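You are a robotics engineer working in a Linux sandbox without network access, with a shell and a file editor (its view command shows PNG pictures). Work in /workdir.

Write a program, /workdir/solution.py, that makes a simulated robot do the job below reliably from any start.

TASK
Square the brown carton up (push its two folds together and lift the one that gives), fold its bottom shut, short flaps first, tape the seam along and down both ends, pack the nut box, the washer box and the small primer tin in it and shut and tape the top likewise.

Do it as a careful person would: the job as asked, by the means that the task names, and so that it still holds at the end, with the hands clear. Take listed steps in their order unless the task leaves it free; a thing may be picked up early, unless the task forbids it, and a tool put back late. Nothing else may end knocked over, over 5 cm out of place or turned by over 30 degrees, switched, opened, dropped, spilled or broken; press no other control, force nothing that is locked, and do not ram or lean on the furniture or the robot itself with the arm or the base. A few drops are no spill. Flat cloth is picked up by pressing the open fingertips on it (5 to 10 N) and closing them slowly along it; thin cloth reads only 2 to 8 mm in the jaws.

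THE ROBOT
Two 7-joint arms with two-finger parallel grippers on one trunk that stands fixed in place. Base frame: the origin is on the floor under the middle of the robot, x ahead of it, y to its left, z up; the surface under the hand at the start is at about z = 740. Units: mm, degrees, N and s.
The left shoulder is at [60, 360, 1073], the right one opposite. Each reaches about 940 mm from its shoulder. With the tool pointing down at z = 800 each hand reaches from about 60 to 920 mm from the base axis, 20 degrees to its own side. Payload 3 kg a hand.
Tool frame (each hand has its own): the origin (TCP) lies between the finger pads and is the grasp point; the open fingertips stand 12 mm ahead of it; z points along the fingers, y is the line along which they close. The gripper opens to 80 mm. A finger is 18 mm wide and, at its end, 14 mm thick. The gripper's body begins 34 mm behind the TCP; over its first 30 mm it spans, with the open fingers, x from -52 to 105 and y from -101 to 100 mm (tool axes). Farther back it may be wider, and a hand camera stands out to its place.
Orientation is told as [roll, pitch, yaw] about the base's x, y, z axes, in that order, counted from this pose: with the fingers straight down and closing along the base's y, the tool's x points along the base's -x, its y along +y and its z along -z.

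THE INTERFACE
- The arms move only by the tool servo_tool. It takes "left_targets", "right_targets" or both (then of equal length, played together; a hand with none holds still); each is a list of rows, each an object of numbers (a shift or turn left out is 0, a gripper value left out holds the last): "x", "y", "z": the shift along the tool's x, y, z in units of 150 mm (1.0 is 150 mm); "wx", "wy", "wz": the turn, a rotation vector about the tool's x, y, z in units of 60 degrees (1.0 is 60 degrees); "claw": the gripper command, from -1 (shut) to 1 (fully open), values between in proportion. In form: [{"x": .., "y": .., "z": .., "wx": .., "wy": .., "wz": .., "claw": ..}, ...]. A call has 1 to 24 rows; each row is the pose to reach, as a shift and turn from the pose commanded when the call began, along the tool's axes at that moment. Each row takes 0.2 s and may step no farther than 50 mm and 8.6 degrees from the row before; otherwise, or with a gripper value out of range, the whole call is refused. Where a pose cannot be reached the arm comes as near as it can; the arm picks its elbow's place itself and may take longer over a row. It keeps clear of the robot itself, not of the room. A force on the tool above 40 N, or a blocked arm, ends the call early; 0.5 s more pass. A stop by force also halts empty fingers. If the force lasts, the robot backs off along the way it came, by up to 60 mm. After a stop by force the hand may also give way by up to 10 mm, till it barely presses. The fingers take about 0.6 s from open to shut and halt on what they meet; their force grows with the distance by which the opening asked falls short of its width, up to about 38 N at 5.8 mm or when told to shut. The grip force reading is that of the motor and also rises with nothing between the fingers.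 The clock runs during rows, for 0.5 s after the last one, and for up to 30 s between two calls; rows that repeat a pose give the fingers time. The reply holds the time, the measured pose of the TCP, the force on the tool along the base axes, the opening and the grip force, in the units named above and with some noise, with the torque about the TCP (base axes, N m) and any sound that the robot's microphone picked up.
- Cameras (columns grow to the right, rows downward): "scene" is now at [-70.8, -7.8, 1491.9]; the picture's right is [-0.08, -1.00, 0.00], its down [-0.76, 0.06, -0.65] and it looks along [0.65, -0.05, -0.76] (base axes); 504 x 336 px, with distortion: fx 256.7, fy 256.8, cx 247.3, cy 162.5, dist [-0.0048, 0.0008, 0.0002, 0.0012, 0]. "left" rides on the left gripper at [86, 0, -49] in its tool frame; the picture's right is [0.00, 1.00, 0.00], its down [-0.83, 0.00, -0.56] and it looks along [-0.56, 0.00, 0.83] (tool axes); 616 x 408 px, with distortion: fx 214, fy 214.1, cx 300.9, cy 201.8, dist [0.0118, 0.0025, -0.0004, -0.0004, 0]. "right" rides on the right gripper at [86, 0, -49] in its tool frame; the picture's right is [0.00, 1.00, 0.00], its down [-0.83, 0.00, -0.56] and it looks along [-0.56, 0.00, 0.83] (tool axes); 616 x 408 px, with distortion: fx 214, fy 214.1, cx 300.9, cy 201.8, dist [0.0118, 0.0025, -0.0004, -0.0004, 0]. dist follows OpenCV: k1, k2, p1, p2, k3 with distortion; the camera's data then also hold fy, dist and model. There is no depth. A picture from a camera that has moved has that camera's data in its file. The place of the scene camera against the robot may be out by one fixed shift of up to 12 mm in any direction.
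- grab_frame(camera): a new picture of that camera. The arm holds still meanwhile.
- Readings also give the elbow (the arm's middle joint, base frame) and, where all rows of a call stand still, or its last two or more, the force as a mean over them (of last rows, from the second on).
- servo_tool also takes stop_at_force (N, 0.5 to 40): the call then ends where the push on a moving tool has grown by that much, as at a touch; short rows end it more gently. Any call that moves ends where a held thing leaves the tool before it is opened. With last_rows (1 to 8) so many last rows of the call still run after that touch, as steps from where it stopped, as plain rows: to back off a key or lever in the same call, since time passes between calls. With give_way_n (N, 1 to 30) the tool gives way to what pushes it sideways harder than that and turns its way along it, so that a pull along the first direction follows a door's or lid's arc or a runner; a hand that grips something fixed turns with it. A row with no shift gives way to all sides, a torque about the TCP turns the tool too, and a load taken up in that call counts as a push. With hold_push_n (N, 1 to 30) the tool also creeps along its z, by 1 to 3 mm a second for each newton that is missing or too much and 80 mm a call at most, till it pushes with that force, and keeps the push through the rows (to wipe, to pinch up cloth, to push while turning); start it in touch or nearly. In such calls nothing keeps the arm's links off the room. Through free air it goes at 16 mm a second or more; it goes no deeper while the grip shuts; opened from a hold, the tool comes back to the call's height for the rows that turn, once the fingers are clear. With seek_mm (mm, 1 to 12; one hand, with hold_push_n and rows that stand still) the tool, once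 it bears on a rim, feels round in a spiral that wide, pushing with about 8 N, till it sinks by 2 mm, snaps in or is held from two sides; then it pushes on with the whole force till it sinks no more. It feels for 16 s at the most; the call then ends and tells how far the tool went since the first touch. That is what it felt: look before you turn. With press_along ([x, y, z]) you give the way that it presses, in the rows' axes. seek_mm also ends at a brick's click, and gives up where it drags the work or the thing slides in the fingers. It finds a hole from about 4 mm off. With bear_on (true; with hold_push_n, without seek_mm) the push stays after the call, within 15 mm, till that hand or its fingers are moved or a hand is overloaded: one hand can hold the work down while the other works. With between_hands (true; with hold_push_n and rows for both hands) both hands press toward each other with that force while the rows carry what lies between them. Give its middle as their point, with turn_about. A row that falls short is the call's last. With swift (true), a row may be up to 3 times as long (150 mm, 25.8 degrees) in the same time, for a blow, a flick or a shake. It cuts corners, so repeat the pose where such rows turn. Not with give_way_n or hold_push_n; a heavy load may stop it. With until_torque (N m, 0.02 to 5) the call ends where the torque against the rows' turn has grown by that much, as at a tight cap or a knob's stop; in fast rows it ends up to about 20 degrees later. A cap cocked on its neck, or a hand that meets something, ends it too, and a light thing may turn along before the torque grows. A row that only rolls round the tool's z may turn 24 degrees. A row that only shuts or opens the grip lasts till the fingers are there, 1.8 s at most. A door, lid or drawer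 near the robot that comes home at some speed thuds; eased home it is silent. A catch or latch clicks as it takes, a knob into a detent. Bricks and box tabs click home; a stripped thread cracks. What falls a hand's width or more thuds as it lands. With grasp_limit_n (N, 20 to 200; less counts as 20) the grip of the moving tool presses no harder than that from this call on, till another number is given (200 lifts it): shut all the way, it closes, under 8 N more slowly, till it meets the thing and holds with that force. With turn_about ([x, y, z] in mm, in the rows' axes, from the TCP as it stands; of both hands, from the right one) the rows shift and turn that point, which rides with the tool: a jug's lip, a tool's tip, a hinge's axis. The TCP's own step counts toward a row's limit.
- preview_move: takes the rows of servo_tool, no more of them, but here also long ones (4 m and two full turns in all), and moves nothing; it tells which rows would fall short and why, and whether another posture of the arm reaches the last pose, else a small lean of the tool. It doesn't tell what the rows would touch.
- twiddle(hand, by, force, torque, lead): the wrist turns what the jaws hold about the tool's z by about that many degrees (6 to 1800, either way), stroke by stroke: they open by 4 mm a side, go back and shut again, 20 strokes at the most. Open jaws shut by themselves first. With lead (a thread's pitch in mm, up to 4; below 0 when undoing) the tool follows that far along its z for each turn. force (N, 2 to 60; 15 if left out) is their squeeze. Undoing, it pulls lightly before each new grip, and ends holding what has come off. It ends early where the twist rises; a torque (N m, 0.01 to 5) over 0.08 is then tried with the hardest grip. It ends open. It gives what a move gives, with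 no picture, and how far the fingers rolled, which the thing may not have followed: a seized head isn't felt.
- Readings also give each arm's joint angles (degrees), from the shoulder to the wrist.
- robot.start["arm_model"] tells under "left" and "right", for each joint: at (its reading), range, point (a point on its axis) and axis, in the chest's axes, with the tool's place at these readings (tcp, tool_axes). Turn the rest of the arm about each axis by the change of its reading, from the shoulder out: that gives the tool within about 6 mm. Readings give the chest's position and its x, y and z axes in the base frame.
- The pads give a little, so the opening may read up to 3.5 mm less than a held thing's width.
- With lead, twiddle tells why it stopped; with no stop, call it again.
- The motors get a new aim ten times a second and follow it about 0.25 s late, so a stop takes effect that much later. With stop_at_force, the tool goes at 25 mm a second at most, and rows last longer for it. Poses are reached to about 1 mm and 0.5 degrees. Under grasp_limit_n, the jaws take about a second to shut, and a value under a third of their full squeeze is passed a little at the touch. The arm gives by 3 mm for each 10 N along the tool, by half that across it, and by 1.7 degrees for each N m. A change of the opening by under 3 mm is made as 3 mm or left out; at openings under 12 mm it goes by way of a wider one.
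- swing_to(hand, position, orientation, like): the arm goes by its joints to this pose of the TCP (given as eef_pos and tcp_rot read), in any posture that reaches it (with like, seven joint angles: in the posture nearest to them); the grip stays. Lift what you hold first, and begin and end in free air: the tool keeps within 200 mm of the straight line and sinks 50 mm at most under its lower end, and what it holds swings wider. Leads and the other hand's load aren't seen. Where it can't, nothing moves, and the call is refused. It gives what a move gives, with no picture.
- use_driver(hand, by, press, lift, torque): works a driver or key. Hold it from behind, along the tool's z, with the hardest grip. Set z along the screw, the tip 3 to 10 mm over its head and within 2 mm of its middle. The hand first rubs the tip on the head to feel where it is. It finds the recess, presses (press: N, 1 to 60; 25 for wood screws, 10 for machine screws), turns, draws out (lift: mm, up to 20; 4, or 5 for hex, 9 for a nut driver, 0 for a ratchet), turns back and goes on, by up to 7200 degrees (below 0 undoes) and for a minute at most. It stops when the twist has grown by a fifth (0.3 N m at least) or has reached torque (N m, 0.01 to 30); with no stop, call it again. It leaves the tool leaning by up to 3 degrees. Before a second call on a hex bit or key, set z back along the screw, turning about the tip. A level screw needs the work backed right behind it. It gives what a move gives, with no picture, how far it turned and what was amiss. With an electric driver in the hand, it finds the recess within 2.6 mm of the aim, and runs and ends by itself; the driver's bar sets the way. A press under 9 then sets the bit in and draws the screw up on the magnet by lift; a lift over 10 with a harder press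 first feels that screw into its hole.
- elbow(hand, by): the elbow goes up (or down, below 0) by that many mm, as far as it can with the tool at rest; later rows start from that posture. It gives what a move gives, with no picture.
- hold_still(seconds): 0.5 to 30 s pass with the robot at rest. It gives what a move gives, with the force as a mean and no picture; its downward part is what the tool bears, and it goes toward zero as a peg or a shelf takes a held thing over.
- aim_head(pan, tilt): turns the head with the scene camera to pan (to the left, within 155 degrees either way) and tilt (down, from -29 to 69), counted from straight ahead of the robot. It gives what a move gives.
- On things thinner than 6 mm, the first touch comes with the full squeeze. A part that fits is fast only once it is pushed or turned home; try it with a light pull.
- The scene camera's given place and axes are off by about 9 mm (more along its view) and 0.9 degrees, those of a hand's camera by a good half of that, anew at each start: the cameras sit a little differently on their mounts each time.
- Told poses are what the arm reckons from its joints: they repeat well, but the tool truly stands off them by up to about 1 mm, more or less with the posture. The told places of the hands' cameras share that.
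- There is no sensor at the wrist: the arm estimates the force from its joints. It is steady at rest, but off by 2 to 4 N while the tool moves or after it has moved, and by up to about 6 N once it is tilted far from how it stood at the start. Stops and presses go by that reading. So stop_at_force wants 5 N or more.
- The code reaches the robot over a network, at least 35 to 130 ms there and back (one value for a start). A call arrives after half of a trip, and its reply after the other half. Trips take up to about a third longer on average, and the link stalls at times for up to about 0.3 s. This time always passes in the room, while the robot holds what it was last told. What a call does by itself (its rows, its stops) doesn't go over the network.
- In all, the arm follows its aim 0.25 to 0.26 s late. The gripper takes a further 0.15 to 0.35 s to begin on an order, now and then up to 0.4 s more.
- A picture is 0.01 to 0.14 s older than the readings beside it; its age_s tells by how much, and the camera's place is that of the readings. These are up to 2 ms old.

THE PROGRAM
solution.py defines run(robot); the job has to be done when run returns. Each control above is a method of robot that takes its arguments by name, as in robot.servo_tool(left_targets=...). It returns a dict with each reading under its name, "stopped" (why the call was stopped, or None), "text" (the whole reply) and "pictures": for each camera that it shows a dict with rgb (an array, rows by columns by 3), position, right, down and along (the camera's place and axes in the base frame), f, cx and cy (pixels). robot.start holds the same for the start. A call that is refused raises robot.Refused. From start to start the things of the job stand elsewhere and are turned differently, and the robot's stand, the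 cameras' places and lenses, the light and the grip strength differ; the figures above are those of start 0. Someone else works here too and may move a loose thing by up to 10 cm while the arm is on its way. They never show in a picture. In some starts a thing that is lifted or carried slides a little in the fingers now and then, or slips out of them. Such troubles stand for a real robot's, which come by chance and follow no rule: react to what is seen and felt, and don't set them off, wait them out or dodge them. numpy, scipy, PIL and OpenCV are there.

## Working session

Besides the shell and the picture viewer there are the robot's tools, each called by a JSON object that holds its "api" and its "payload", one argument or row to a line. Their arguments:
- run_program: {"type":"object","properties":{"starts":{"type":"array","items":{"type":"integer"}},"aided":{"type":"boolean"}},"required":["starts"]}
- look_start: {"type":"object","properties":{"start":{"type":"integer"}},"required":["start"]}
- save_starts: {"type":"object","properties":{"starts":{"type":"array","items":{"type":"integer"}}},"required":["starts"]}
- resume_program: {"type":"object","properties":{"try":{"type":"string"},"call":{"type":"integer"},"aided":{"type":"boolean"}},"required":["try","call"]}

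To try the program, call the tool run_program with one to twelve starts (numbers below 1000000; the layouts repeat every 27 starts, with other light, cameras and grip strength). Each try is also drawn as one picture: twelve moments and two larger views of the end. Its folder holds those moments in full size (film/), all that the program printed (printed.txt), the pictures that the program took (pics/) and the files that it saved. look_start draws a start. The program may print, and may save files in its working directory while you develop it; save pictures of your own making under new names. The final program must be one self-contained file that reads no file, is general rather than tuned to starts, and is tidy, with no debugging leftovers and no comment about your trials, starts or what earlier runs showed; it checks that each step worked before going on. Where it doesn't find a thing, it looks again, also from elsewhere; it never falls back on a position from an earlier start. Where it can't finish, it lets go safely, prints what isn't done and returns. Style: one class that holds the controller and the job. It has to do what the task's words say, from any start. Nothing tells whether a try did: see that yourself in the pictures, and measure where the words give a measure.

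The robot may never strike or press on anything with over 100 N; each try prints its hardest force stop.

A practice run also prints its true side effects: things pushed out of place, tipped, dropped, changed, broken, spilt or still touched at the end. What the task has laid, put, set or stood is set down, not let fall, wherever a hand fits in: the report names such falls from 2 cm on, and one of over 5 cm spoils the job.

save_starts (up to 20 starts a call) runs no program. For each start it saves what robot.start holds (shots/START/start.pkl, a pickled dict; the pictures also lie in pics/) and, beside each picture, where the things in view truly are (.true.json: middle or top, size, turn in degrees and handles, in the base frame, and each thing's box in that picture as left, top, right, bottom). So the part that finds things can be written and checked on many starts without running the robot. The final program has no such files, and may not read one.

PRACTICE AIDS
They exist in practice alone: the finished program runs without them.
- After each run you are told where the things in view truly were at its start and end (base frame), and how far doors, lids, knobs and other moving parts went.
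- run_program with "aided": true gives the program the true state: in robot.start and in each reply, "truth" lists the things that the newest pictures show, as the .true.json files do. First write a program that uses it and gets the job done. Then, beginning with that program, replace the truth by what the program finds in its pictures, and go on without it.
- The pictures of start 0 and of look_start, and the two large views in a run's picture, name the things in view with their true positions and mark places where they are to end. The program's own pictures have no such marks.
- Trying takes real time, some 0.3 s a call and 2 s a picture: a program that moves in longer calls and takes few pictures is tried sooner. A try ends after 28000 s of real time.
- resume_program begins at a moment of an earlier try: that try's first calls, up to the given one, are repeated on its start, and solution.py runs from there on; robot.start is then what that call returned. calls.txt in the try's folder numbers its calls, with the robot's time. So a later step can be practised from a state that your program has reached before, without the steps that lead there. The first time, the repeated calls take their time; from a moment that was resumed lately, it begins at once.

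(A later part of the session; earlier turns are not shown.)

```bash
cd /workdir && cat src/c_vision.py
```

```text
    # ------------------------------------------------------------------ pictures

    def look(self, hand):
        """A new picture by a hand's camera, with the boxes of the hands that may block it."""
        view = dict(self.robot.grab_frame(camera=hand)["pictures"][hand], hand=hand)
        view["image"] = np.log(np.float32(view["rgb"]) + 12)
        view["hands"] = [(self.pose(side), box) for side in SIDES
                         for box in self.hand_boxes(self.readings[side + "_opening"])]
        return view

    def camera(self, view):
        mount = self.mounts[view["hand"]]
        axes = np.column_stack([view["right"], view["down"], view["along"]])
        return view["position"] + axes @ mount[:3], axes @ rot(mount[3:], 1)

    def project(self, view, points):
        origin, axes = self.camera(view)
        local = (points - origin) @ axes
        x, y = np.clip(local[:, :2] / np.maximum(local[:, 2:], 1), -3, 3).T
        square, (k1, k2, p1, p2, _) = x * x + y * y, view["dist"]
        scale = 1 + square * (k1 + k2 * square) + 2 * (p1 * y + p2 * x)
        return np.column_stack([view["cx"] + view["f"] * (x * scale + p2 * square),
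                                view["cy"] + view["fy"] * (y * scale + p1 * square)])

    def visible(self, view, points, solids=()):
        """Which points lie in the picture with no hand or other solid before them."""
        origin, pixels = self.camera(view)[0], self.project(view, points)
        seen = np.all((pixels > 3) & (pixels < np.array(view["image"].shape[1::-1]) - 4), axis=1)
        for group, margin in ((view["hands"], 4), (solids, -0.3)):
            for (place, axes), box in group:
                bounds = np.sort(box, axis=0) + [[-margin], [margin]] - (origin - place) @ axes
                near, far = bounds[:, :, None] / (axes.T @ (points[seen] - origin).T + 1e-9)
                enter, leave = np.minimum(near, far).max(0), np.maximum(near, far).min(0)
                seen[seen] = (enter < 0) | (enter > np.minimum(leave, 1))
        return seen

    def layers(self, view):
        """For each pixel: which colour it has, and whether it is near print or on a plain face."""
        if "layers" in view:
            return view["layers"]
        colour = -np.diff(view["image"]) - self.table_colour[view["hand"]]
        nearest = np.linalg.norm(colour[:, :, None] - list(COLOURS.values()), axis=3).argmin(2)
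        grey = cv2.GaussianBlur(view["image"].mean(2), None, 0.8)
        dark = cv2.dilate(cv2.morphologyEx(grey, cv2.MORPH_BLACKHAT, np.ones((9, 9))), np.ones((5, 5)))
        rough = cv2.blur(np.abs(grey - cv2.blur(grey, (9, 9))), (5, 5))
        view["layers"] = np.float32(np.dstack([
            np.eye(len(COLOURS))[nearest], np.clip(dark / 0.3, 0, 1) ** 2,
            (nearest == 0) * np.exp(-rough / np.median(rough))]))
        return view["layers"]

    def top_view(self, view, image, height):
        """An image of this view laid on the map at a height, and how steeply each cell is seen."""
        points = MAP_GRID + height * Z
        pixels = np.float32(self.project(view, points)).reshape(*MAP_SHAPE, 2)
        steepness = self.visible(view, points) * unit(self.camera(view)[0] - points)[:, 2]
        return cv2.remap(image, pixels, None, cv2.INTER_LINEAR), steepness.reshape(MAP_SHAPE)

    def mosaic(self, views, height):
        """The layers on the map, each cell from the views that look down on it most steeply."""
        total, weights = 0, 1e-7
        for view in views:
            layers, steepness = self.top_view(view, self.layers(view), height)
            weight = np.float32(steepness[:, :, None] ** 12)
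            total, weights = total + weight * layers, weights + weight
        return dict(zip(LAYERS, cv2.split(total / weights)))

    def find(self, name, views):
        """Where on the table a thing's pattern matches best: (match from 0 to 1, [x, y, yaw])."""
        height, yaws, pattern = PATTERNS[name]
        layers, found = self.mosaic(views, height), []
        for yaw in yaws:
            match = self.on_table
            for layer, rectangles in pattern:
                steps = np.rint(box_points(rectangles, CELL) @ rot(Z, -yaw)[:2, :2] / CELL).astype(int)
                reach = np.abs(steps).max()
                kernel = np.zeros((2 * reach + 1,) * 2, np.float32)
                np.add.at(kernel, tuple(steps.T + reach), 1 / len(steps))
                match = match * cv2.filter2D(layers[layer], -1, kernel, borderType=cv2.BORDER_CONSTANT)
            found.append((match.max(), *MAP_GRID[match.argmax(), :2], yaw))
        return max(found)[0] ** (1 / len(pattern)), np.array(max(found)[1:])

    def calibrate(self, views):
        """Find how the cameras truly sit, so that their views of the table's grain agree."""
        bare = self.on_table & (self.relief(12) < TABLE + 1)
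        greys, masks, matches = [], [], []
        for view in views:
            grey, steepness = self.top_view(view, view["image"].mean(2), 0)
            greys.append(np.uint8(np.clip(128 + 500 * (grey - cv2.blur(grey, (13, 13))), 0, 255)))
            masks.append(cv2.erode(np.uint8(bare & (steepness > 0.55)), np.ones((21, 21))))
        for pair in combinations(range(len(views)), 2):
            a, b = pair
            marks = cv2.goodFeaturesToTrack(greys[a], 200, 0.001, 14, mask=masks[a] & masks[b])
            if marks is None:
                continue
            found, kept, _ = cv2.calcOpticalFlowPyrLK(greys[a], greys[b], marks, None)
            back = cv2.calcOpticalFlowPyrLK(greys[b], greys[a], found, None)[0]
            good = (kept > 0) & (np.linalg.norm(back - marks, axis=2) < 0.3)
            rays = []
            for index, pixels in zip(pair, (marks[good], found[good])):
                origin, axes = self.camera(views[index])
                points = (MAP_CORNER + CELL * pixels[:, ::-1]) @ np.eye(2, 3) + TABLE * Z
                rays.append((views[index], (points - origin) @ axes))
            matches.append(rays)

        def on_table(view, rays):
            origin, axes = self.camera(view)
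            rays = rays @ axes.T
            return origin[:2] + rays[:, :2] * (TABLE - origin[2]) / rays[:, 2:]

        def misses(mounts):
            self.mounts = dict(zip(SIDES, mounts.reshape(2, 6)))
            return np.concatenate([on_table(*a) - on_table(*b) for a, b in matches]).ravel()

        mounts = np.zeros(12)
        for scale in (4, 1.5, 0.6):
            mounts = least_squares(misses, mounts, loss="cauchy", f_scale=scale).x
        self.expect(np.median(np.abs(misses(mounts))) < 1, "the pictures of the table disagree")

    # ------------------------------------------------------------------ shapes

    def carton_shape(self, carton):
        """The carton's edges as strokes, and its walls and flaps as (pose, box) pairs."""
        (origin, axes), slant = standing(*carton[:3]), HALF_WIDE * rot(Z, carton[RACK]) @ X
        if self.stance == "lying":
            axes = axes @ rot(X, 90)
            origin = origin + BOARD * Z + axes @ slant
        else:
            origin = origin + MIDDLE[self.stance] * Z
        plates = []
        for wall, middle in enumerate((-slant, HALF_LONG * X, slant, -HALF_LONG * X)):
            half, hinge = (HALF_WIDE, SHORT_HINGE) if wall % 2 else (HALF_LONG, LONG_HINGE)
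            place = origin + axes @ middle
            turn = axes @ rot(Z, 180 * (wall // 2) + carton[RACK] * (wall % 2))
            plates.append(((place, turn), ((-half, -BOARD, -hinge), (half, 0, hinge))))
            for end, angle in ((0, carton[FRONT + wall]), (180, 90 * (self.stance == "upright"))):
                facing = turn @ rot(Y, end)
                plates.append(((place + hinge * facing[:, 2], facing @ rot(X, -angle)),
                               ((3 - half, -BOARD, 0), (half - 3, 0, FLAP))))
        return np.vstack([placed(pose, box_edges(box, 12)) for pose, box in plates]), plates

    def thing_shape(self, name, pose):
        """A loose thing's edges as strokes, and the boxes that hide those at its back."""
        length, width, height = self.sizes[name]
        if name == GUN:
            box = ((-153, -29, 17), (-13, -7, 41))
            strokes = [box_edges(box, 2.5), ring((37.5, 9, 53), 53.5), ring((37.5, 9, 53), 37.5),
                       ring(ROLLER + 26 * Z, ROLLER_RADIUS)]
        elif name == TIN:
            box = ((-21, -21, 0), (21, 21, height - 2))
            strokes = [ring(height * Z, 27), ring(height * Z, 19.5), ring(0 * Z, 27)]
        else:
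            box = (0.5 - length / 2, 0.5 - width / 2, 0.5), (length / 2 - 0.5, width / 2 - 0.5, height - 0.5)
            label = (-0.4 * length, -0.375 * width, height), (0.4 * length, 0.375 * width, height)
            strokes = [box_edges(box, 4), box_edges(label, 4)]
        return placed(pose, np.vstack(strokes)), [(pose, box)]

    def edge_profiles(self, view, strokes):
        """How much the picture changes across each stroke, at each of OFFSETS beside it."""
        pixels = self.project(view, strokes[:, 0])
        along = unit(self.project(view, strokes[:, 1]) - pixels)
        across = along[:, ::-1] * (1, -1)
        line = pixels[:, None] + OFFSETS[:, None] * across[:, None]
        shades = np.mean([cv2.remap(view["image"], np.float32(line + k * along[:, None]), None,
                                    cv2.INTER_LINEAR, borderMode=cv2.BORDER_REPLICATE)
                          for k in (-3, -1.5, 0, 1.5, 3)], axis=0)
        slopes = np.gradient(shades, OFFSETS, axis=1)
        change = np.hypot(slopes.mean(2), 1.5 * np.linalg.norm(np.diff(slopes), axis=2))
        return change / (change + 0.06), pixels, across

    def fit(self, shape, guess, spread, views, rounds=3):
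        """Vary a shape's parameters, by about `spread`, till its edges lie on those in the views.

        Gives how clearly the pictures show an edge at each stroke, and the parameters.
        """
        spread = np.array(spread, float)
        for width in (1, 0.4, 0.15)[:rounds]:
            strokes, solids = shape(guess)
            varied = [shape(guess + step)[0][:, 0] for step in np.diag(spread / 100)]
            profiles, slopes = [], []
            for view in views:
                seen = self.visible(view, strokes[:, 0], solids)
                if seen.any():
                    profile, pixels, across = self.edge_profiles(view, strokes[seen])
                    profiles += list(profile)
                    slopes += zip(*[100 * np.sum((self.project(view, points[seen]) - pixels) * across, 1)
                                    for points in varied])
            if len(profiles) < 30:
                return np.zeros(1), guess
            profiles, slopes = np.float32(profiles), np.array(slopes) / (OFFSETS[1] - OFFSETS[0])
            rows, middle = np.arange(len(profiles)), len(OFFSETS) // 2
            mean, scatter = np.zeros(len(guess)), width ** 2 * np.eye(len(guess))
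            for _ in range(12):
                tries = self.random.multivariate_normal(mean, scatter, 500)
                shifts = tries @ slopes.T
                blurred = gaussian_filter1d(profiles, max(1.0, 0.25 * shifts.std(0).mean()))
                columns = np.clip(np.rint(shifts).astype(int) + middle, 0, 2 * middle)
                score = blurred[rows, columns].mean(1) - 5e-4 * np.sum(tries ** 2, 1)
                best = tries[np.argsort(score)[-40:]]
                mean, scatter = best.mean(0), 0.25 * scatter + 0.75 * np.cov(best.T)
            guess = guess + mean * spread
        around = profiles[:, middle - 24:middle + 25].mean(1)
        return blurred[rows, columns[score.argmax()]] - around, guess

    def share(self, colour, points, views):
        """The share of these points, as far as the carton lets them be seen, with this colour."""
        plates, marks = self.carton_shape(self.carton)[1], [0]
        for view in views:
            pixels = self.project(view, points[self.visible(view, points, plates)])
            columns, rows = np.rint(pixels).astype(int).T
            marks += list(self.layers(view)[rows, columns, LAYERS.index(colour)])
        return np.mean(marks)

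    # ------------------------------------------------------------------ finding and checking

    def survey(self):
        """Look over the whole table with both hands and find all that is on it."""
        views = []
        for stops in SURVEY:
            self.travel({hand: (np.array([560, y, TABLE + 280]), frame(-Z, rot(Z, heading) @ X))
                         for hand, (y, heading) in zip(SIDES, stops)}, 80)
            views += [self.look(hand) for hand in SIDES]
        self.map_table(views)
        for name in ("leaflet", "flat carton", *SIZES):
            match, spot = self.find(name, views)
            self.expect(match > MATCH, f"the {name} is not to be seen")
            if name == "leaflet":
                behind, aside, _ = ((MAP_GRID - standing(*spot)[0]) @ standing(*spot)[1]).T
                wedge = np.clip(2 * behind + 8, 0, LEAFLET[1]) * (np.abs(aside) < LEAFLET[0] / 2)
                self.backdrop = np.float32(TABLE + wedge).reshape(MAP_SHAPE)
                self.on_table &= self.backdrop == TABLE
            elif name == "flat carton":
                self.carton = np.r_[spot, FLAT, 0, 0, 0, 0]
            else:
                self.things[name] = standing(*spot)
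        self.calibrate(views)
        self.expect(self.measure_carton(views), "the carton does not show clearly")
        for name in SIZES:
            self.expect(self.measure(name, views), f"the {name} does not show clearly")

    def map_table(self, views):
        """Note the table's colour in each camera, and how far its top extends."""
        for hand in SIDES:
            tops = [self.top_view(view, view["image"], 0) for view in views if view["hand"] == hand]
            ahead = cells(self.pose(hand)[0])[0]
            self.table_colour[hand] = np.median(np.vstack(
                [-np.diff(image[ahead:][steepness[ahead:] > 0.75]) for image, steepness in tops]), 0)
        brown, middle = self.mosaic(views, 0)["brown"], MAP_SHAPE[1] // 2
        near = np.argmax(brown[:, middle - 250:middle + 250].mean(1) > 0.5)
        gaps = np.r_[0, np.flatnonzero(brown[near + 5:near + 150].mean(0) < 0.25), MAP_SHAPE[1]]
        self.table_edge = MAP_CORNER[0] + CELL * near
        self.on_table = np.zeros(MAP_SHAPE, bool)
        self.on_table[near:near + 340,
                      gaps[gaps < middle - 280].max():gaps[gaps > middle + 250].min()] = True

    def measure(self, name, views):
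        """Find a loose thing in these views and note its pose; tell whether that worked."""
        match, spot = self.find(name, views)
        edges, spot = self.fit(lambda spot: self.thing_shape(name, standing(*spot)), spot,
                               (5, 5, 5 * (name != TIN)), views)
        if match < MATCH or edges.mean() < CLEAR:
            return False
        self.things[name] = standing(*spot)
        return True

    def locate(self, name, hand):
        """Find a loose thing from where the hand is, or else from places round about."""
        if self.measure(name, [self.look(hand)]):
            return
        side, here = SIDES[hand], self.aim[hand][0]
        for ahead, aside, heading in ((0, 0, 180), (0, 150, 90), (-60, -120, 90), (100, 100, 200)):
            place = np.array([here[0] + ahead, here[1] + side * aside, TABLE + 250])
            self.look_from({hand: (place, frame(-Z, rot(Z, side * heading) @ X))})
            if self.measure(name, self.views):
                return
        raise RuntimeError(f"the {name} is not to be found")

    def look_from(self, poses):
        """Take pictures from these poses, or from as near to them as the hands can safely go."""
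        body, heights = box_points(self.hand_boxes(80)), self.relief(40)
        self.travel({hand: self.cleared(hand, *pose, body, heights)
                     for hand, pose in poses.items()}, 80)
        self.views = [self.look(hand) for hand in poses]

    def measure_carton(self, views):
        """Fit the carton's place, corner angle and flaps; tell whether they show clearly."""
        flat, flaps = self.carton[RACK] < 10, 10 * (self.stance != "lying")
        spread = np.array([12, 12, 4, 1 if flat else 8, *[flaps] * 4])

        def best_of(guesses, spread):
            return max((self.fit(self.carton_shape, guess, spread, views, 1) for guess in guesses),
                       key=lambda found: np.sum(found[0] - CLEAR))

        edges, carton = self.fit(self.carton_shape, self.carton, spread, views)
        if edges.mean() < SURE:
            guesses = [carton, *[self.carton + np.r_[x, y, np.zeros(6)]
                                 for x, y in product(range(-90, 91, 45), repeat=2)]]
            if self.stance == "lying":
                guesses += [np.r_[self.find("flat carton", views)[1], FLAT, np.zeros(4)],
                            *[np.r_[self.carton[:3], rack, np.zeros(4)] for rack in range(20, 130, 20)]]
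            edges, carton = self.fit(self.carton_shape, best_of(guesses, 2 * spread)[1], spread, views)
        for flap in np.eye(8)[FRONT:] if flaps else ():
            other = best_of([np.where(flap, angle, carton) for angle in (5, 30, 55, 80)], 10 * flap)
            if np.sum(other[0] - CLEAR) > np.sum(edges - CLEAR) + 4:
                edges, carton = self.fit(self.carton_shape, other[1], spread / 3, views)
        if edges.mean() > CLEAR:
            self.carton = carton
        return edges.mean() > CLEAR

    def inspect(self):
        """Look at the carton from both sides, if need be again from elsewhere."""
        points = self.carton_shape(self.carton)[0][:, 0]
        over = np.r_[points[:, :2].mean(0), max(points[:, 2].max() + 150, TABLE + 220)]
        for place in (over, over + (-110, 0, 70)):
            self.look_from({hand: (place + 160 * side * Y, rot(X, -20 * side) @ frame(-Z, side * Y))
                            for hand, side in SIDES.items()})
            if self.measure_carton(self.views):
                return
        raise RuntimeError("the carton does not show clearly")

    def confirm_carton(self):
        """Make sure, from where the hands are, that the carton has not been moved meanwhile."""
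        spread = np.r_[4, 4, 1.5, np.zeros(5)]
        edges, carton = self.fit(self.carton_shape, self.carton, spread,
                                 [self.look(hand) for hand in SIDES])
        self.expect(edges.mean() > CLEAR and np.all(np.abs(carton - self.carton) <= 1.5 * spread),
                    "the carton is not where it was seen")

    def check_hold(self, hand):
        """See whether the held thing has slid or turned between the fingers."""
        (name, (origin, axes)), (place, tool) = self.held[hand], self.pose(hand)

        def slid(slide):
            return rot(Y, slide[3]) @ origin + slide[:3], rot(Y, slide[3]) @ axes

        def shape(slide):
            return self.thing_shape(name, (place + tool @ slid(slide)[0], tool @ slid(slide)[1]))

        views = [self.look(hand)]
        edges, slide = max((self.fit(shape, np.array([0, 0, deeper, turn]), (4, 1, 3, 4), views)
                            for deeper, turn in product((0, 6), (0, -12, 12))),
                           key=lambda found: found[0].mean())
        self.expect(edges.mean() > SURE and abs(slide[3]) < 7,
                    f"the {name} has turned in the fingers")
        if np.any(np.abs(slide) > (2.5, 3, 2, 2)):
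            self.held[hand] = name, slid(slide * (1, 0, 1, 1))

    def tape_contrasts(self):
        """How much redder the tape's track is than the card beside it, wherever it is in view."""
        (middle, u, d), walls = self.axes(), self.carton_shape(self.carton)[1][::3]
        track = [*product(range(-108, 109, 12), [LID + 1]),
                 *product((-END - 1, END + 1), LID - np.arange(14, 41, 8))]
        across, contrasts = np.outer([-14, -7, 7, 14, -42, -34, 34, 42], d), {}
        for view in self.views:
            redness = cv2.blur(view["image"][:, :, 0] - view["image"][:, :, 1], (3, 3))
            for station in track:
                points = middle + station[0] * u + station[1] * Z + across
                if self.visible(view, points, walls).all():
                    columns, rows = np.rint(self.project(view, points)).astype(int).T
                    tape, card = redness[rows, columns].reshape(2, -1).mean(1)
                    contrasts[station] = max(contrasts.get(station, 0), tape - card)
        return list(contrasts.values())

    def seam_taped(self):
        """Whether the long flaps are shut, with tape all along them and down both end walls."""
        if self.carton[[FRONT, BACK]].min() < 70:
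            return False
        middle, u, d = self.axes()
        corners = {hand: side * unit(0.9 * d - u) for hand, side in SIDES.items()}
        self.look_from({hand: (middle + 215 * out + (LID + 100) * Z, frame(unit(-Z - out / 3), out))
                        for hand, out in corners.items()})
        self.expect(self.measure_carton(self.views), "the carton does not show clearly")
        contrasts = self.tape_contrasts()
        return len(contrasts) > 20 and min(contrasts) > 0.04

    def lies_inside(self, name):
        """Whether the thing's colour shows inside the carton, from where the left hand is."""
        inside = placed(standing(*self.carton[:3]), box_points([((-115, -82, 45), (115, 82, 45))], 3))
        colour = {NUTS: "blue", WASHERS: "yellow", TIN: "green"}[name]
        return self.share(colour, inside, [self.look("left")]) > 0.012
```

```bash
cd /workdir && head -c 29000 src/d_job.py
```

```text
    # ------------------------------------------------------------------ squaring up

    def axes(self, spot=None):
        """The middle of the carton's walls and its axes u and d, now or at another spot."""
        x, y, yaw = (self.carton if spot is None else spot)[:3]
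        return np.array([x, y, TABLE + MIDDLE[self.stance]]), rot(Z, yaw) @ X, rot(Z, yaw) @ Y

    def follow(self, poses, settings, **options):
        """Move both hands through poses(side, *setting), for one setting after the other."""
        self.move({hand: [poses(side, *setting) for setting in settings]
                   for hand, side in SIDES.items()}, **options)

    def approach(self, poses, setting, opening):
        self.travel({hand: poses(side, *setting) for hand, side in SIDES.items()}, opening)

    @staticmethod
    def tip_on(point, normal, tool):
        """The pose in which the foremost edge of the fingertips touches a surface."""
        edge = np.clip(-(normal @ tool) / 0.12, -1, 1)
        return point - tool @ (9 * edge[0], 14 * edge[1], TIP), tool

    @staticmethod
    def tips_on_wall(point, inward, camera_side, lean):
        """The pose in which both fingertips bear on a wall with their rubber."""
        place = point - inward * (11 * cos(lean) + 9 * abs(sin(lean))) + camera_side * 11 * sin(lean)
        return place, frame(inward, camera_side) @ rot(Y, -lean)

    def fold_pose(self, side, angle, squeeze=None, lift=0.0, spot=None):
        """A hand at its fold of the lying carton, when that is opened to `angle`."""
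        middle, u, d = self.axes(spot)
        floor = middle - HALF_WIDE * Z + np.interp(angle, [20, 60], [0, 50]) * u
        wall = cos(angle) * u + sin(angle) * Z
        if squeeze is None:
            squeeze = np.interp(angle, [7, 15, 35], [11, 5, 0])
        if side < 0:
            tool = rot(d, np.interp(angle, [10, 50, 75, 115], [11, 5, 1.5, -2])) @ frame(-Z, -d)
            radius = 2 * HALF_WIDE - np.interp(angle, [15, 35, 80, 92, 110, 130], [0, 3, 3, 4, 4, 1])
            point = (floor + (HALF_LONG - squeeze) * u + radius * wall
                     + (lift - np.interp(angle, [2, 20], [1.2, 0])) * Z)
            return point - tool @ (0, -40, TIP), tool
        tool = rot(d, -8) @ frame(-Z, -u)
        if angle > 60:
            point = floor - HALF_LONG * u + 70 * wall + BOARD * np.cross(wall, d)
            return point - tool @ (-52, 0, -44), tool
        point = (floor + (squeeze - HALF_LONG - 2.5 * sin(angle)) * u
                 + (lift + np.interp(angle, [10, 20], [-1.5, 0.5])) * Z)
        return point - tool @ (-9, 0, TIP), tool

    def slide_flat(self):
        """Drag the flat carton under the fingertips to where there is room to open it."""
        origin = np.zeros(3)
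        goal = self.best_spot(
            ((520, -300), (690, -40)), (-92, -88, -84), [(-120, -115), (290, -115)],
            [((-160, -50), (-125, 50)), ((-125, -140), (290, 145)), ((290, -110), (360, 55))],
            [("left", self.fold_pose(1, 60, spot=origin)),
             ("left", (np.array([-85, 26, TABLE + 330]), DOWN)),
             ("left", self.standing_pose(1, origin, 90, 0)),
             ("right", self.standing_pose(-1, (70, 0, 0), 90, 30))])
        start = self.carton[:3].copy()
        if np.all(np.abs(goal - start) < (15, 12, 4)):
            return

        def pressing(side, share, height):
            middle, u, d = self.axes(start + share * (goal - start))
            point = middle + (85 - 150 * side) * u - (35 + 55 * side) * d
            point[2] = TABLE + 2 * BOARD + TIP + height
            return point, frame(-Z, -side * u)

        self.approach(pressing, (0, 70), 60)
        self.confirm_carton()
        self.follow(pressing, [(0, 15)], step=20)
        self.follow(pressing, [(0, -2.5)], step=5)
        self.follow(pressing, [(share, -2.5) for share in np.linspace(0, 1, 10)], step=12)
        self.carton[:3] = goal
        self.follow(pressing, [(1, 50)], step=20)
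        self.inspect()
        self.expect(np.all(np.abs(goal - self.carton[:3]) < (20, 16, 5)), "the carton did not follow")

    def square_up(self):
        """Push the folds together, lift the right one and crease the tube past square."""
        start, spot = np.clip(self.carton[RACK], 2, 60), self.carton[:3].copy()
        start = 2 if start < 7 else start
        u = self.axes()[1]
        spot[:2] -= np.interp(start, [20, 60], [0, 50]) * u[:2]

        def at_fold(side, angle, squeeze=None, lift=0.0):
            return self.fold_pose(side, angle, squeeze, lift, spot)

        self.approach(at_fold, (start, -8, 75), 80)
        self.confirm_carton()
        self.grip("left", 50)
        self.follow(at_fold, [(start, -8, 20)], step=20)
        self.follow(at_fold, [(start, -8), (start,)], step=5)
        self.follow(at_fold, [(angle,) for angle in np.arange(start, 93, 3)], step=12)
        self.carton[:2], self.carton[RACK] = spot[:2] + 65 * u[:2], 77
        place, tool = self.aim["left"]
        self.move({"left": [(place - back * u + up * Z, tool)
                            for back, up in ((10, 0), (20, 50), (220, 150))]})
        self.move({"right": [at_fold(-1, angle) for angle in np.linspace(92, 128, 15)]})
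        way = []
        for angle in np.linspace(128, 85, 15):
            place, tool = at_fold(-1, angle)
            ease = np.interp(angle, [85, 110, 130], [15, 7, 0])
            way.append((place + ease * (cos(angle) * u + sin(angle) * Z), tool))
        self.move({"right": way + [(way[-1][0] + 60 * Z, way[-1][1])]})
        self.inspect()
        self.expect(58 < self.carton[RACK] < 110, "the carton did not stay open")

    def standing_pose(self, side, spot, pitch, gap, lift=0.0):
        """A hand at an end wall of the tube, tipped by `pitch` from lying toward standing."""
        turn = rot(Z, spot[2]) @ rot(X, -pitch)
        height = TABLE + MIDDLE["lying"] * cos(pitch) + (MIDDLE["bottom up"] + 1) * sin(pitch)
        place, tool = self.tips_on_wall(np.array([-side * (END + gap), 0, 18]), side * X,
                                        cos(40) * Z - sin(40) * Y, 15)
        return np.array([spot[0], spot[1], height + lift]) + turn @ place, turn @ tool

    def stand_bottom_up(self):
        """Clamp the tube between both hands and stand it on its top flaps."""
        spot = self.carton[:3].copy()
        overhang = 2 * HALF_WIDE * cos(self.carton[RACK])

        def beside(side, lift):
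            return self.standing_pose(side, spot, 0, 20 + max(0, -side * overhang), lift)

        def clamping(side, pitch, gap, lift):
            return self.standing_pose(side, spot, pitch, gap, lift)

        self.approach(beside, (110,), 60)
        self.follow(beside, [(0,)], step=25)
        self.follow(clamping, [(0, -5.5, 0)], step=8)
        self.follow(clamping, [(pitch, -5.5, 12) for pitch in np.linspace(0, 90, 16)], step=25)
        self.stance, self.carton[RACK] = "bottom up", 88
        self.follow(clamping, [(90, -5.5, 0), (90, 15, 0)], step=5)
        self.follow(clamping, [(90, 30, 10)])
        self.inspect()

    # ------------------------------------------------------------------ flaps

    def turn_carton(self, goal):
        """Lead the carton to another spot by its upright front flap."""
        start = self.carton[:3].copy()

        def at_flap(share, lift=0.0):
            middle, u, d = self.axes(start + share * (goal - start))
            return middle - (HALF_WIDE + 2) * d + (LONG_HINGE + 72 + lift) * Z, frame(-Z, u)

        if np.all(np.abs(goal - start) < (8, 8, 3)):
            return
        aside = np.array([min(start[0], goal[0]), max(start[1], goal[1]) + 250, TABLE + 380])
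        self.travel({"left": (aside, self.aim["left"][1]), "right": at_flap(0, 55)}, 60)
        self.move({"right": [at_flap(0)]}, step=15)
        self.expect(0.8 < self.grip("right", 0) < 8, "the front flap is not in the fingers")
        self.move({"right": [at_flap(share) for share in np.linspace(0, 1, 16)]}, step=20)
        self.carton[:3] = goal
        self.grip("right", 50)
        self.shift("right", 55 * Z)
        self.inspect()
        self.expect(np.all(np.abs(goal - self.carton[:3]) < (15, 15, 6)), "the carton did not turn")

    def fold_short_flaps(self):
        """Push both short flaps in, well past level, so that they stay low when let go."""
        middle, u, d = self.axes()

        def pushing(side, angle, back=0.0, lift=0.0):
            out = -side * u
            lean = np.interp(angle, [0, 20, 50, 70, 95, 125], [0, 10, 28, 38, 38, 32])
            radius = np.interp(angle, [40, 60, 90, 125], [72, 58, 50, 42])
            along, normal = cos(angle) * Z - sin(angle) * out, cos(angle) * out + sin(angle) * Z
            hinge = middle + 26 * d + (HALF_LONG + back) * out + (SHORT_HINGE + lift) * Z
            return self.tip_on(hinge + radius * along + BOARD * normal, normal,
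                               rot(d, -side * lean) @ frame(-Z, -d))

        self.approach(pushing, (0, 25, 50), 0)
        self.follow(pushing, [(0, 25), (0, 8)], step=20)
        self.follow(pushing, [(angle,) for angle in np.linspace(0, 128, 24)])
        self.carton[SHORT_FLAPS] = 61
        self.follow(pushing, [(100,), (85,), (70, 4, 10), (60, 8, 40), (60, 20, 110)])
        self.inspect()
        self.expect(self.carton[SHORT_FLAPS].min() > 48, "a short flap did not stay folded")

    def fold_long_flaps(self):
        """Crease both long flaps over the short ones, which the right hand first holds down."""
        middle, u, d = self.axes()
        start = self.carton[BACK] if self.carton[BACK] > 8 else 0

        def holding_back_flap(angle, back=0.0, lift=0.0):
            turn = rot(u, angle)
            hinge = middle + HALF_WIDE * d + (LONG_HINGE + lift) * Z
            return (hinge + turn @ (-(106 + back) * u + BOARD / 2 * d + 72 * Z),
                    turn @ frame(sin(68) * u - cos(68) * Z, Z))

        def on_short_flaps(height):
            return self.tip_on(middle + (SHORT_HINGE + BOARD + height) * Z, Z,
                               rot(u, 26) @ frame(-Z, d))

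        def on_front_flap(angle, back=0.0, lift=0.0):
            radius = np.interp(angle, [0, 30, 55], [80, 62, 56])
            along, normal = cos(angle) * Z + sin(angle) * d, sin(angle) * Z - cos(angle) * d
            hinge = middle + 15 * u - (HALF_WIDE + back) * d + (LONG_HINGE + lift) * Z
            return self.tip_on(hinge + radius * along + BOARD * normal, normal,
                               rot(u, 48) @ frame(-Z, d))

        self.travel({"left": holding_back_flap(start, 60, 40)}, 80)
        self.move({"left": [holding_back_flap(start, 50), holding_back_flap(start)]}, 20, 36)
        self.expect(0.8 < self.grip("left", 0) < 8, "the back flap is not in the fingers")
        self.travel({"right": on_short_flaps(130)}, 80)
        if start < 20:
            self.move({"right": [on_short_flaps(55)]})
            self.move({"right": [on_short_flaps(-4)]}, step=8)
        self.move({"left": [holding_back_flap(angle) for angle in np.linspace(start, 45, 14)]})
        self.carton[4:] = 46, 87, 35, 87
        self.move({"right": [on_short_flaps(130), on_front_flap(0, 50, 90), on_front_flap(0, 30),
                             on_front_flap(0, 8)]}, opening=60)
        self.move({"right": [on_front_flap(angle) for angle in np.linspace(0, 95, 20)]})
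        self.move({"left": [holding_back_flap(angle) for angle in np.linspace(45, 70, 6)]})
        self.move({"right": [on_front_flap(*setting) for setting in
                             ((75, 0, 3), (60, 0, 6), (45, 10, 10), (45, 60, 80))]})
        self.move({"left": [holding_back_flap(angle) for angle in np.linspace(70, 35, 6)]})
        self.grip("left", 36)
        self.move({"left": [holding_back_flap(35, 50), holding_back_flap(20, 60, 80)]})
        self.inspect()
        self.expect(self.carton[[FRONT, BACK]].min() > 26, "a long flap did not stay folded")

    def on_seam(self, height, aside=0.0, spot=None):
        """The left hand with a finger on each long flap, at the near end of the seam."""
        middle, u, d = self.axes(spot)
        return self.tip_on(middle - 98 * u + aside * d + (LID + height) * Z, Z,
                           rot(d, -8) @ frame(-Z, -u))

    def on_back_flap(self, height, spot=None):
        """The left hand on the back flap, leaning out of the gun's way."""
        middle, u, d = self.axes(spot)
        return self.tip_on(middle + 50 * u + 62 * d + (LID + height) * Z, Z,
                           rot(u, -35) @ frame(-Z, d))

    def turn_for_taping(self):
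        """Point the seam at the robot, where the gun can run all along it."""
        origin, in_hand = np.zeros(3), (-DOWN @ GUN_GRIP, DOWN)
        poses = [("left", self.on_seam(95, spot=origin)), ("left", self.on_back_flap(40, origin))]
        for stroke in ((END + 50, 40, 92), (-END - 12, -TAB, 15), (-END - 12, 0, 20)):
            poses.append(("right", self.tool_for(self.gun_pose(*stroke, origin), in_hand)))
        self.turn_carton(self.best_spot(
            ((560, -190), (660, -120)), (-4, -1, 2, 5), [(-100, -85), (-100, 85)],
            [((-125, -125), (125, 125)), ((-35, -210), (35, 210)), ((125, -110), (200, 30))], poses))

    # ------------------------------------------------------------------ carrying

    @staticmethod
    def tool_for(pose, in_hand):
        """The tool's pose that brings a held thing to this pose."""
        tool = pose[1] @ in_hand[1].T
        return pose[0] - tool @ in_hand[0], tool

    def grasps(self, name, for_packing):
        """Ways to take a thing as it lies, as (awkwardness, pose) pairs."""
        pose, (length, _, height) = self.things[name], self.sizes[name]
        if name == GUN:
            return [(0, (placed(pose, GUN_GRIP), pose[1] @ DOWN))]
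        found = []
        leans = [(0, 0)] if for_packing else product((0, 10, 20, 30), (0, -10, 10))
        for heading, (lean, tilt) in product(range(0, 360, 15 if name == TIN else 180), leans):
            x = rot(Z, heading) @ pose[1][:, 0]
            ahead = 0 if name == TIN else min(53.5 - length / 2, 16) if for_packing else -lean / 2
            place = pose[0] + ahead * x + (height - (4.5 if for_packing else 7)) * Z
            found.append((lean + 2.5 * abs(tilt) - 2 * x[1],
                          (place, frame(-Z, x) @ rot(X, tilt) @ rot(Y, lean))))
        return found

    def choose_grasp(self, name, hand, for_packing=False):
        """The least awkward (pose, opening) that is in reach and touches nothing else."""
        heights, found = self.relief(7, name), []
        for opening in (min(80, self.sizes[name][1] + 24), self.sizes[name][1] + 12):
            opening = 45 if name == GUN else opening
            body = box_points(self.hand_boxes(opening))
            for cost, pose in self.grasps(name, for_packing):
                points = placed(pose, body)
                span = self.span(hand, pose[0], pose[1][:, 2])
                if span < SPAN[1] and np.all(points[:, 2] > heights[cells(points)] + 3):
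                    found.append((cost + max(0, span - 680) - opening, pose, opening))
        for _, pose, opening in sorted(found, key=lambda grasp: grasp[0]):
            joints, (low, high) = self.posture(hand, pose), np.transpose(self.arms[hand]["range"])
            if np.all((joints > low + 14) & (joints < high - 14)) and abs(joints[2]) < 30:
                return pose, opening
        return None

    def pick(self, name, hand, for_packing=False):
        """Go over a thing, make sure that it still lies there, grip and lift it."""
        for _ in range(4):
            grasp = self.choose_grasp(name, hand, for_packing)
            self.expect(grasp, f"no hand can get at the {name}")
            (place, tool), opening = grasp
            over = self.aim[hand][0] - place
            if np.linalg.norm(over - 70 * Z) < 12 and np.abs(self.aim[hand][1] - tool).max() < 0.15:
                break
            self.travel({hand: (place + 70 * Z, tool)}, 80)
            self.locate(name, hand)
        else:
            raise RuntimeError(f"the {name} is not where it was seen")
        self.move({hand: [(place + 60 * Z, tool), (place + 30 * Z, tool)]}, 15, opening)
        self.move({hand: [(place, tool)]}, step=10)
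        width = HANDLE if name == GUN else self.sizes[name][1]
        self.expect(abs(self.grip(hand, 0, 200 if name == GUN else 26) - width) < 5,
                    f"the {name} is not in the fingers")
        origin, axes = self.things.pop(name)
        if name == GUN and not self.gun_home:
            self.gun_home = origin, axes
        self.held[hand] = name, ((origin - place) @ tool, tool.T @ axes)
        self.shift(hand, 30 * Z, step=8)

    def lower(self, hand, pose, opening):
        """Lower the held thing to a pose, or till it touches down sooner, and let it go."""
        self.move({hand: [(pose[0] + 16 * Z, pose[1])]}, step=15)
        self.move({hand: [pose]}, step=4, stop_at_force=9)
        name, in_hand = self.held.pop(hand)
        self.grip(hand, opening)
        return name, in_hand

    def put_down(self, hand, pose):
        """Set the held thing down on the table."""
        name, in_hand = self.held[hand]
        place, tool = self.tool_for(pose, in_hand)
        self.travel({hand: (place + (85 if name == GUN else 40) * Z, tool)})
        self.lower(hand, (place, tool), 45 if name == GUN else self.sizes[name][1] + 20)
        self.things[name] = pose
        if name == GUN:
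            self.gun_home = None
        self.shift(hand, 70 * Z, step=25)
        self.locate(name, hand)

    def free_place(self, hand):
        """A pose for the held thing on an open part of the table, handy for the left hand."""
        name, in_hand = self.held[hand]
        place, tool = self.tool_for(standing(0, 0, 0), in_hand)
        heading = np.degrees(np.arctan2(tool[1, 0], tool[0, 0]))
        corners = (-55, -65), (55, 65)
        return standing(*self.best_spot(
            ((470, 125), (810, 305)), np.array([165, 180, 195]) - 20 * SIDES[hand] - heading,
            box_points([corners], 999), [corners],
            [(hand, (place, tool)), ("left", (TABLE * Z, DOWN))], name))

    def bring_near(self, name):
        """See that a thing is out of the carton's lane and open to the left hand from above."""
        flat = self.stance == "lying"
        for _ in range(4):
            place = self.things[name][0]
            if (place[1] > LANE_EDGE or not flat) and self.choose_grasp(name, "left", True):
                return
            nearest = sorted(self.things.keys() - {GUN},
                             key=lambda other: np.linalg.norm(self.things[other][0] - place))
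            choices = product(nearest, SIDES if flat else ["left"])
            other, hand = next((pair for pair in choices if self.choose_grasp(*pair)), (name, "left"))
            self.park(*SIDES.keys() - {hand})
            self.pick(other, hand)
            self.put_down(hand, self.free_place(hand))
            self.park(hand)
        raise RuntimeError(f"the {name} stays out of reach")

    # ------------------------------------------------------------------ taping

    def gun_pose(self, along, height, slope, spot=None):
        """The gun with its roller over the seam and its handle raised by `slope` toward -u."""
        middle, u, d = self.axes(spot)
        axes = frame(-d, cos(slope) * u - sin(slope) * Z)
        return middle + along * u + (LID + height) * Z - axes @ ROLLER, axes

    def roll(self, *strokes, step=8):
        """Lead the held gun through poses given as for gun_pose."""
        in_hand = self.held["right"][1]
        self.move({"right": [self.tool_for(self.gun_pose(*stroke), in_hand)
                             for stroke in strokes]}, step)
        self.expect(self.readings["right_opening"] < HANDLE + 3, "the roller is caught")

    def press_roller(self, stroke, way):
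        """Press the roller on in small steps till the tape takes; give how far that took."""
        normal, unloaded = -way[0] * self.axes()[1] - way[1] * Z, self.force("right")
        for extra in (0, 1.5, 3, 4.5, 6, 8):
            self.roll(stroke + extra * np.array(way), step=4)
            if "rip" in self.heard or (self.force("right") - unloaded) @ normal > 5.5:
                return extra
        raise RuntimeError("the roller does not bear on the carton")

    def hold_down(self, pose, unloaded):
        """Press the left hand on the long flaps, a little farther if they give."""
        for extra in (0, 1.5, 3, 5):
            self.move({"left": [(pose[0] - extra * Z, pose[1])]}, step=8)
            if (self.force("left") - unloaded)[2] > 6:
                return
        raise RuntimeError("the left hand does not bear on the carton")

    def run_gun(self):
        """Roll the tape up the far wall, along the seam and down the near wall, and cut it."""
        _, u, d = self.axes()
        self.travel({"right": self.tool_for(self.gun_pose(END + 28, 40, 93), self.held["right"][1])})
        self.check_hold("right")
        self.roll((END + 28, 30, 93), (END + 24, -TAB, 94), step=20)
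        # Pushed across, the gun gives in the fingers, so the roller is aimed well into the wall.
        self.roll((END + 1, -TAB, 95), (END, -3, 95), (END + 3, 6, 94), (END, 14, 93),
                  (END - 14, 15, 92), step=5)
        extra = self.press_roller((END - 14, 9.5, 92), (0, -1, 0))
        self.roll((END - 40, 8.5 - extra, 92))
        self.roll((50, 8.5 - extra, 92))

        place, tool = self.aim["left"]
        self.move({"left": [(place + 40 * Z - 20 * u, tool), (place + 50 * Z + 160 * d, tool)]})
        self.travel({"left": self.on_back_flap(40)}, 76)
        self.hold_down(self.on_back_flap(-7), self.force("left"))

        self.roll((-40, 8.5 - extra, 65), (-80, 8 - extra, 45), (-110, 6.5 - extra, 30), step=12)
        self.roll((2 - END, 7.5, 25), (-END - 6, 7, 20), (-END - 10.5, 2, 20), (-END - 12.5, -5, 20),
                  (-END - 13, -16, 18))
        along = -END - 9.5
        along += self.press_roller((along, -16, 18), (1, 0, 0))
        self.roll((along + 1.5, -24, 17), (along + 2.5, -TAB - 2, 15), step=5)
        for slopes in ((27, 39, 51), (57,), (63,)):
            self.roll(*[(along, -TAB - 2, slope) for slope in slopes], step=15)
            if "snap" in self.heard:
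                break
        self.expect("snap" in self.heard, "the tape was not cut")
        self.roll((-END - 32, -TAB, 48), step=15)
        self.shift("right", 60 * Z - 20 * u - 150 * d)
        self.shift("left", 60 * Z)

    def tape_seam(self):
        """Hold the long flaps shut with the left hand, tape them and put the gun back."""
        if not self.seam_taped():
            between = FLAP * (sin(self.carton[FRONT]) - sin(self.carton[BACK])) / 2
            self.travel({"left": self.on_seam(95, between),
                         "right": (self.things[GUN][0] + 220 * Z - 60 * X, DOWN)}, 80)
            self.locate(GUN, "right")
            unloaded = self.force("left")
            self.move({"left": [self.on_seam(37)]}, step=10)
            self.move({"left": [self.on_seam(22)]}, 8, 56)
            self.hold_down(self.on_seam(-4.5), unloaded)
            self.carton[4:] = 90
            self.pick(GUN, "right")
            self.run_gun()
        elif self.gun_home:
            self.pick(GUN, "right")
        if self.gun_home:
            self.put_down("right", self.gun_home)
        self.expect(self.seam_taped(), "the tape does not cover the seam and both ends")

    # ------------------------------------------------------------------ packing

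    def turn_upright(self):
        """Clamp the long walls between both hands and roll the carton onto its taped bottom."""
        x, y, yaw = self.carton[:3]
        half_high = (MIDDLE["bottom up"] + LID) / 2 + 1

        def clamping(side, roll, gap, lift):
            turn = rot(Z, yaw) @ rot(Y, roll)
            height = TABLE + abs(cos(roll)) * half_high + sin(roll) * END + lift
            place, tool = self.tips_on_wall(
                np.array([0, side * (HALF_WIDE + BOARD + gap), 24]), -side * Y, -Z,
                np.interp(roll, [0, 90, 180], [-12, 0, 16]))
            return np.array([x, y, height]) + turn @ place, turn @ tool

        self.approach(clamping, (0, 50, 120), 70)
        self.follow(clamping, [(0, 20, 60), (0, 12, 0)], step=25)
        self.follow(clamping, [(0, -6, 0), (0, -6, 10)], step=7)
        self.follow(clamping, [(roll, -6, 10 + 20 * sin(roll)) for roll in np.linspace(0, 180, 29)],
                    step=25)
        self.stance, self.carton = "upright", np.array([x, y, yaw, 90, 0, 0, 0, 0])
        self.follow(clamping, [(180, -6, 0), (180, 12, 0)], step=5)
        self.follow(clamping, [(180, 18, 40), (180, 60, 160)])
        self.inspect()

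    def packing_pose(self, side, across, height, spot=None):
        """The left hand in the carton, toward one long wall, with its camera toward the other."""
        middle, _, d = self.axes(spot)
        return (middle + side * across * d) * (1, 1, 0) + (TABLE + height) * Z, frame(-Z, -side * d)

    def turn_for_packing(self):
        """Bring the open carton within reach of the left hand, clear of the goods."""
        poses = [("left", self.packing_pose(side, 25, 232, np.zeros(3))) for side in (-1, 1)]
        self.turn_carton(self.best_spot(
            ((490, -230), (670, -110)), (-82, -76, -70), [(-80, -60), (80, -60)],
            [((-END - 65, -90), (END, 90))], poses))

    def pack(self, name):
        """Set the boxes end to end between the short bottom flaps, and the tin on the nut box."""
        if name in self.packed:
            return
        side = 1 if name == WASHERS else -1
        self.park("right")
        self.bring_near(name)
        self.pick(name, "left", True)
        hang = self.held["left"][1][0][2]
        rim = LID + LONG_HINGE + FLAP
        self.travel({"left": self.packing_pose(side, 21, rim + hang + 12)})
        self.check_hold("left")
        ahead, _, hang = self.held["left"][1][0] * (-1, 1, 1)
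        across = 28 if name == TIN else HALF_WIDE - 2.5 - self.sizes[name][0] / 2 - ahead
        self.expect(21 < across < 36, f"the {name} has slid in the fingers")
        across = min(across, 31)
        floor = BOARD + (self.sizes[NUTS][2] if name == TIN else 0)
        self.move({"left": [self.packing_pose(side, across - 8, rim + hang + 8),
                            self.packing_pose(side, across - 8, rim + 5),
                            self.packing_pose(side, min(across + 1, 27), rim - 30),
                            self.packing_pose(side, min(across + 1, 27), rim - 55),
                            self.packing_pose(side, across, rim - 75)]}, step=12)
        # Any lower than this, the wrist would lean on the tips of the flaps.
        lowest = rim - 152
        self.lower("left", self.packing_pose(side, across, max(floor + hang, lowest)),
                   self.sizes[name][1] + 16)
        self.move({"left": [self.packing_pose(side, 27, 120), self.packing_pose(side, 20, 230)]}, 30)
        self.expect(self.lies_inside(name), f"the {name} is not in the carton")
        self.packed.add(name)

    # ------------------------------------------------------------------ the job

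    @staticmethod
    def expect(condition, complaint):
        if not condition:
            raise RuntimeError(complaint)

    def steps(self):
        """The job as (what it achieves, method, arguments)."""
        def shutting(end):
            return [(f"fold the short {end} flaps", self.fold_short_flaps),
                    (f"turn the {end} seam toward the robot", self.turn_for_taping),
                    (f"fold the long {end} flaps", self.fold_long_flaps),
                    (f"tape the {end}", self.tape_seam)]

        return [("find the things", self.survey),
                *[(f"bring the {name} within reach", self.bring_near, name) for name in GOODS],
                ("make room for the carton", self.slide_flat),
                ("square the carton up", self.square_up),
                ("stand the carton bottom up", self.stand_bottom_up),
                *shutting("bottom"),
                ("turn the carton upright", self.turn_upright),
                ("turn the carton toward the goods", self.turn_for_packing),
                *[(f"pack the {name}", self.pack, name) for name in GOODS],
                *shutting("top")]

    def recover(self):
        """After a mishap: let go safely, draw the hands back and see afresh how things lie."""
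        for hand in sorted(SIDES, key=lambda hand: hand not in self.held):
            self.aim[hand] = self.pose(hand)
            if hand not in self.held:
                self.grip(hand, min(80, self.readings[hand + "_opening"] + 25))
                self.shift(hand, 25 * Z - 40 * self.aim[hand][1][:, 2], step=15)
            elif self.held[hand][0] == GUN:
                self.shift(hand, 30 * Z, step=8)
```

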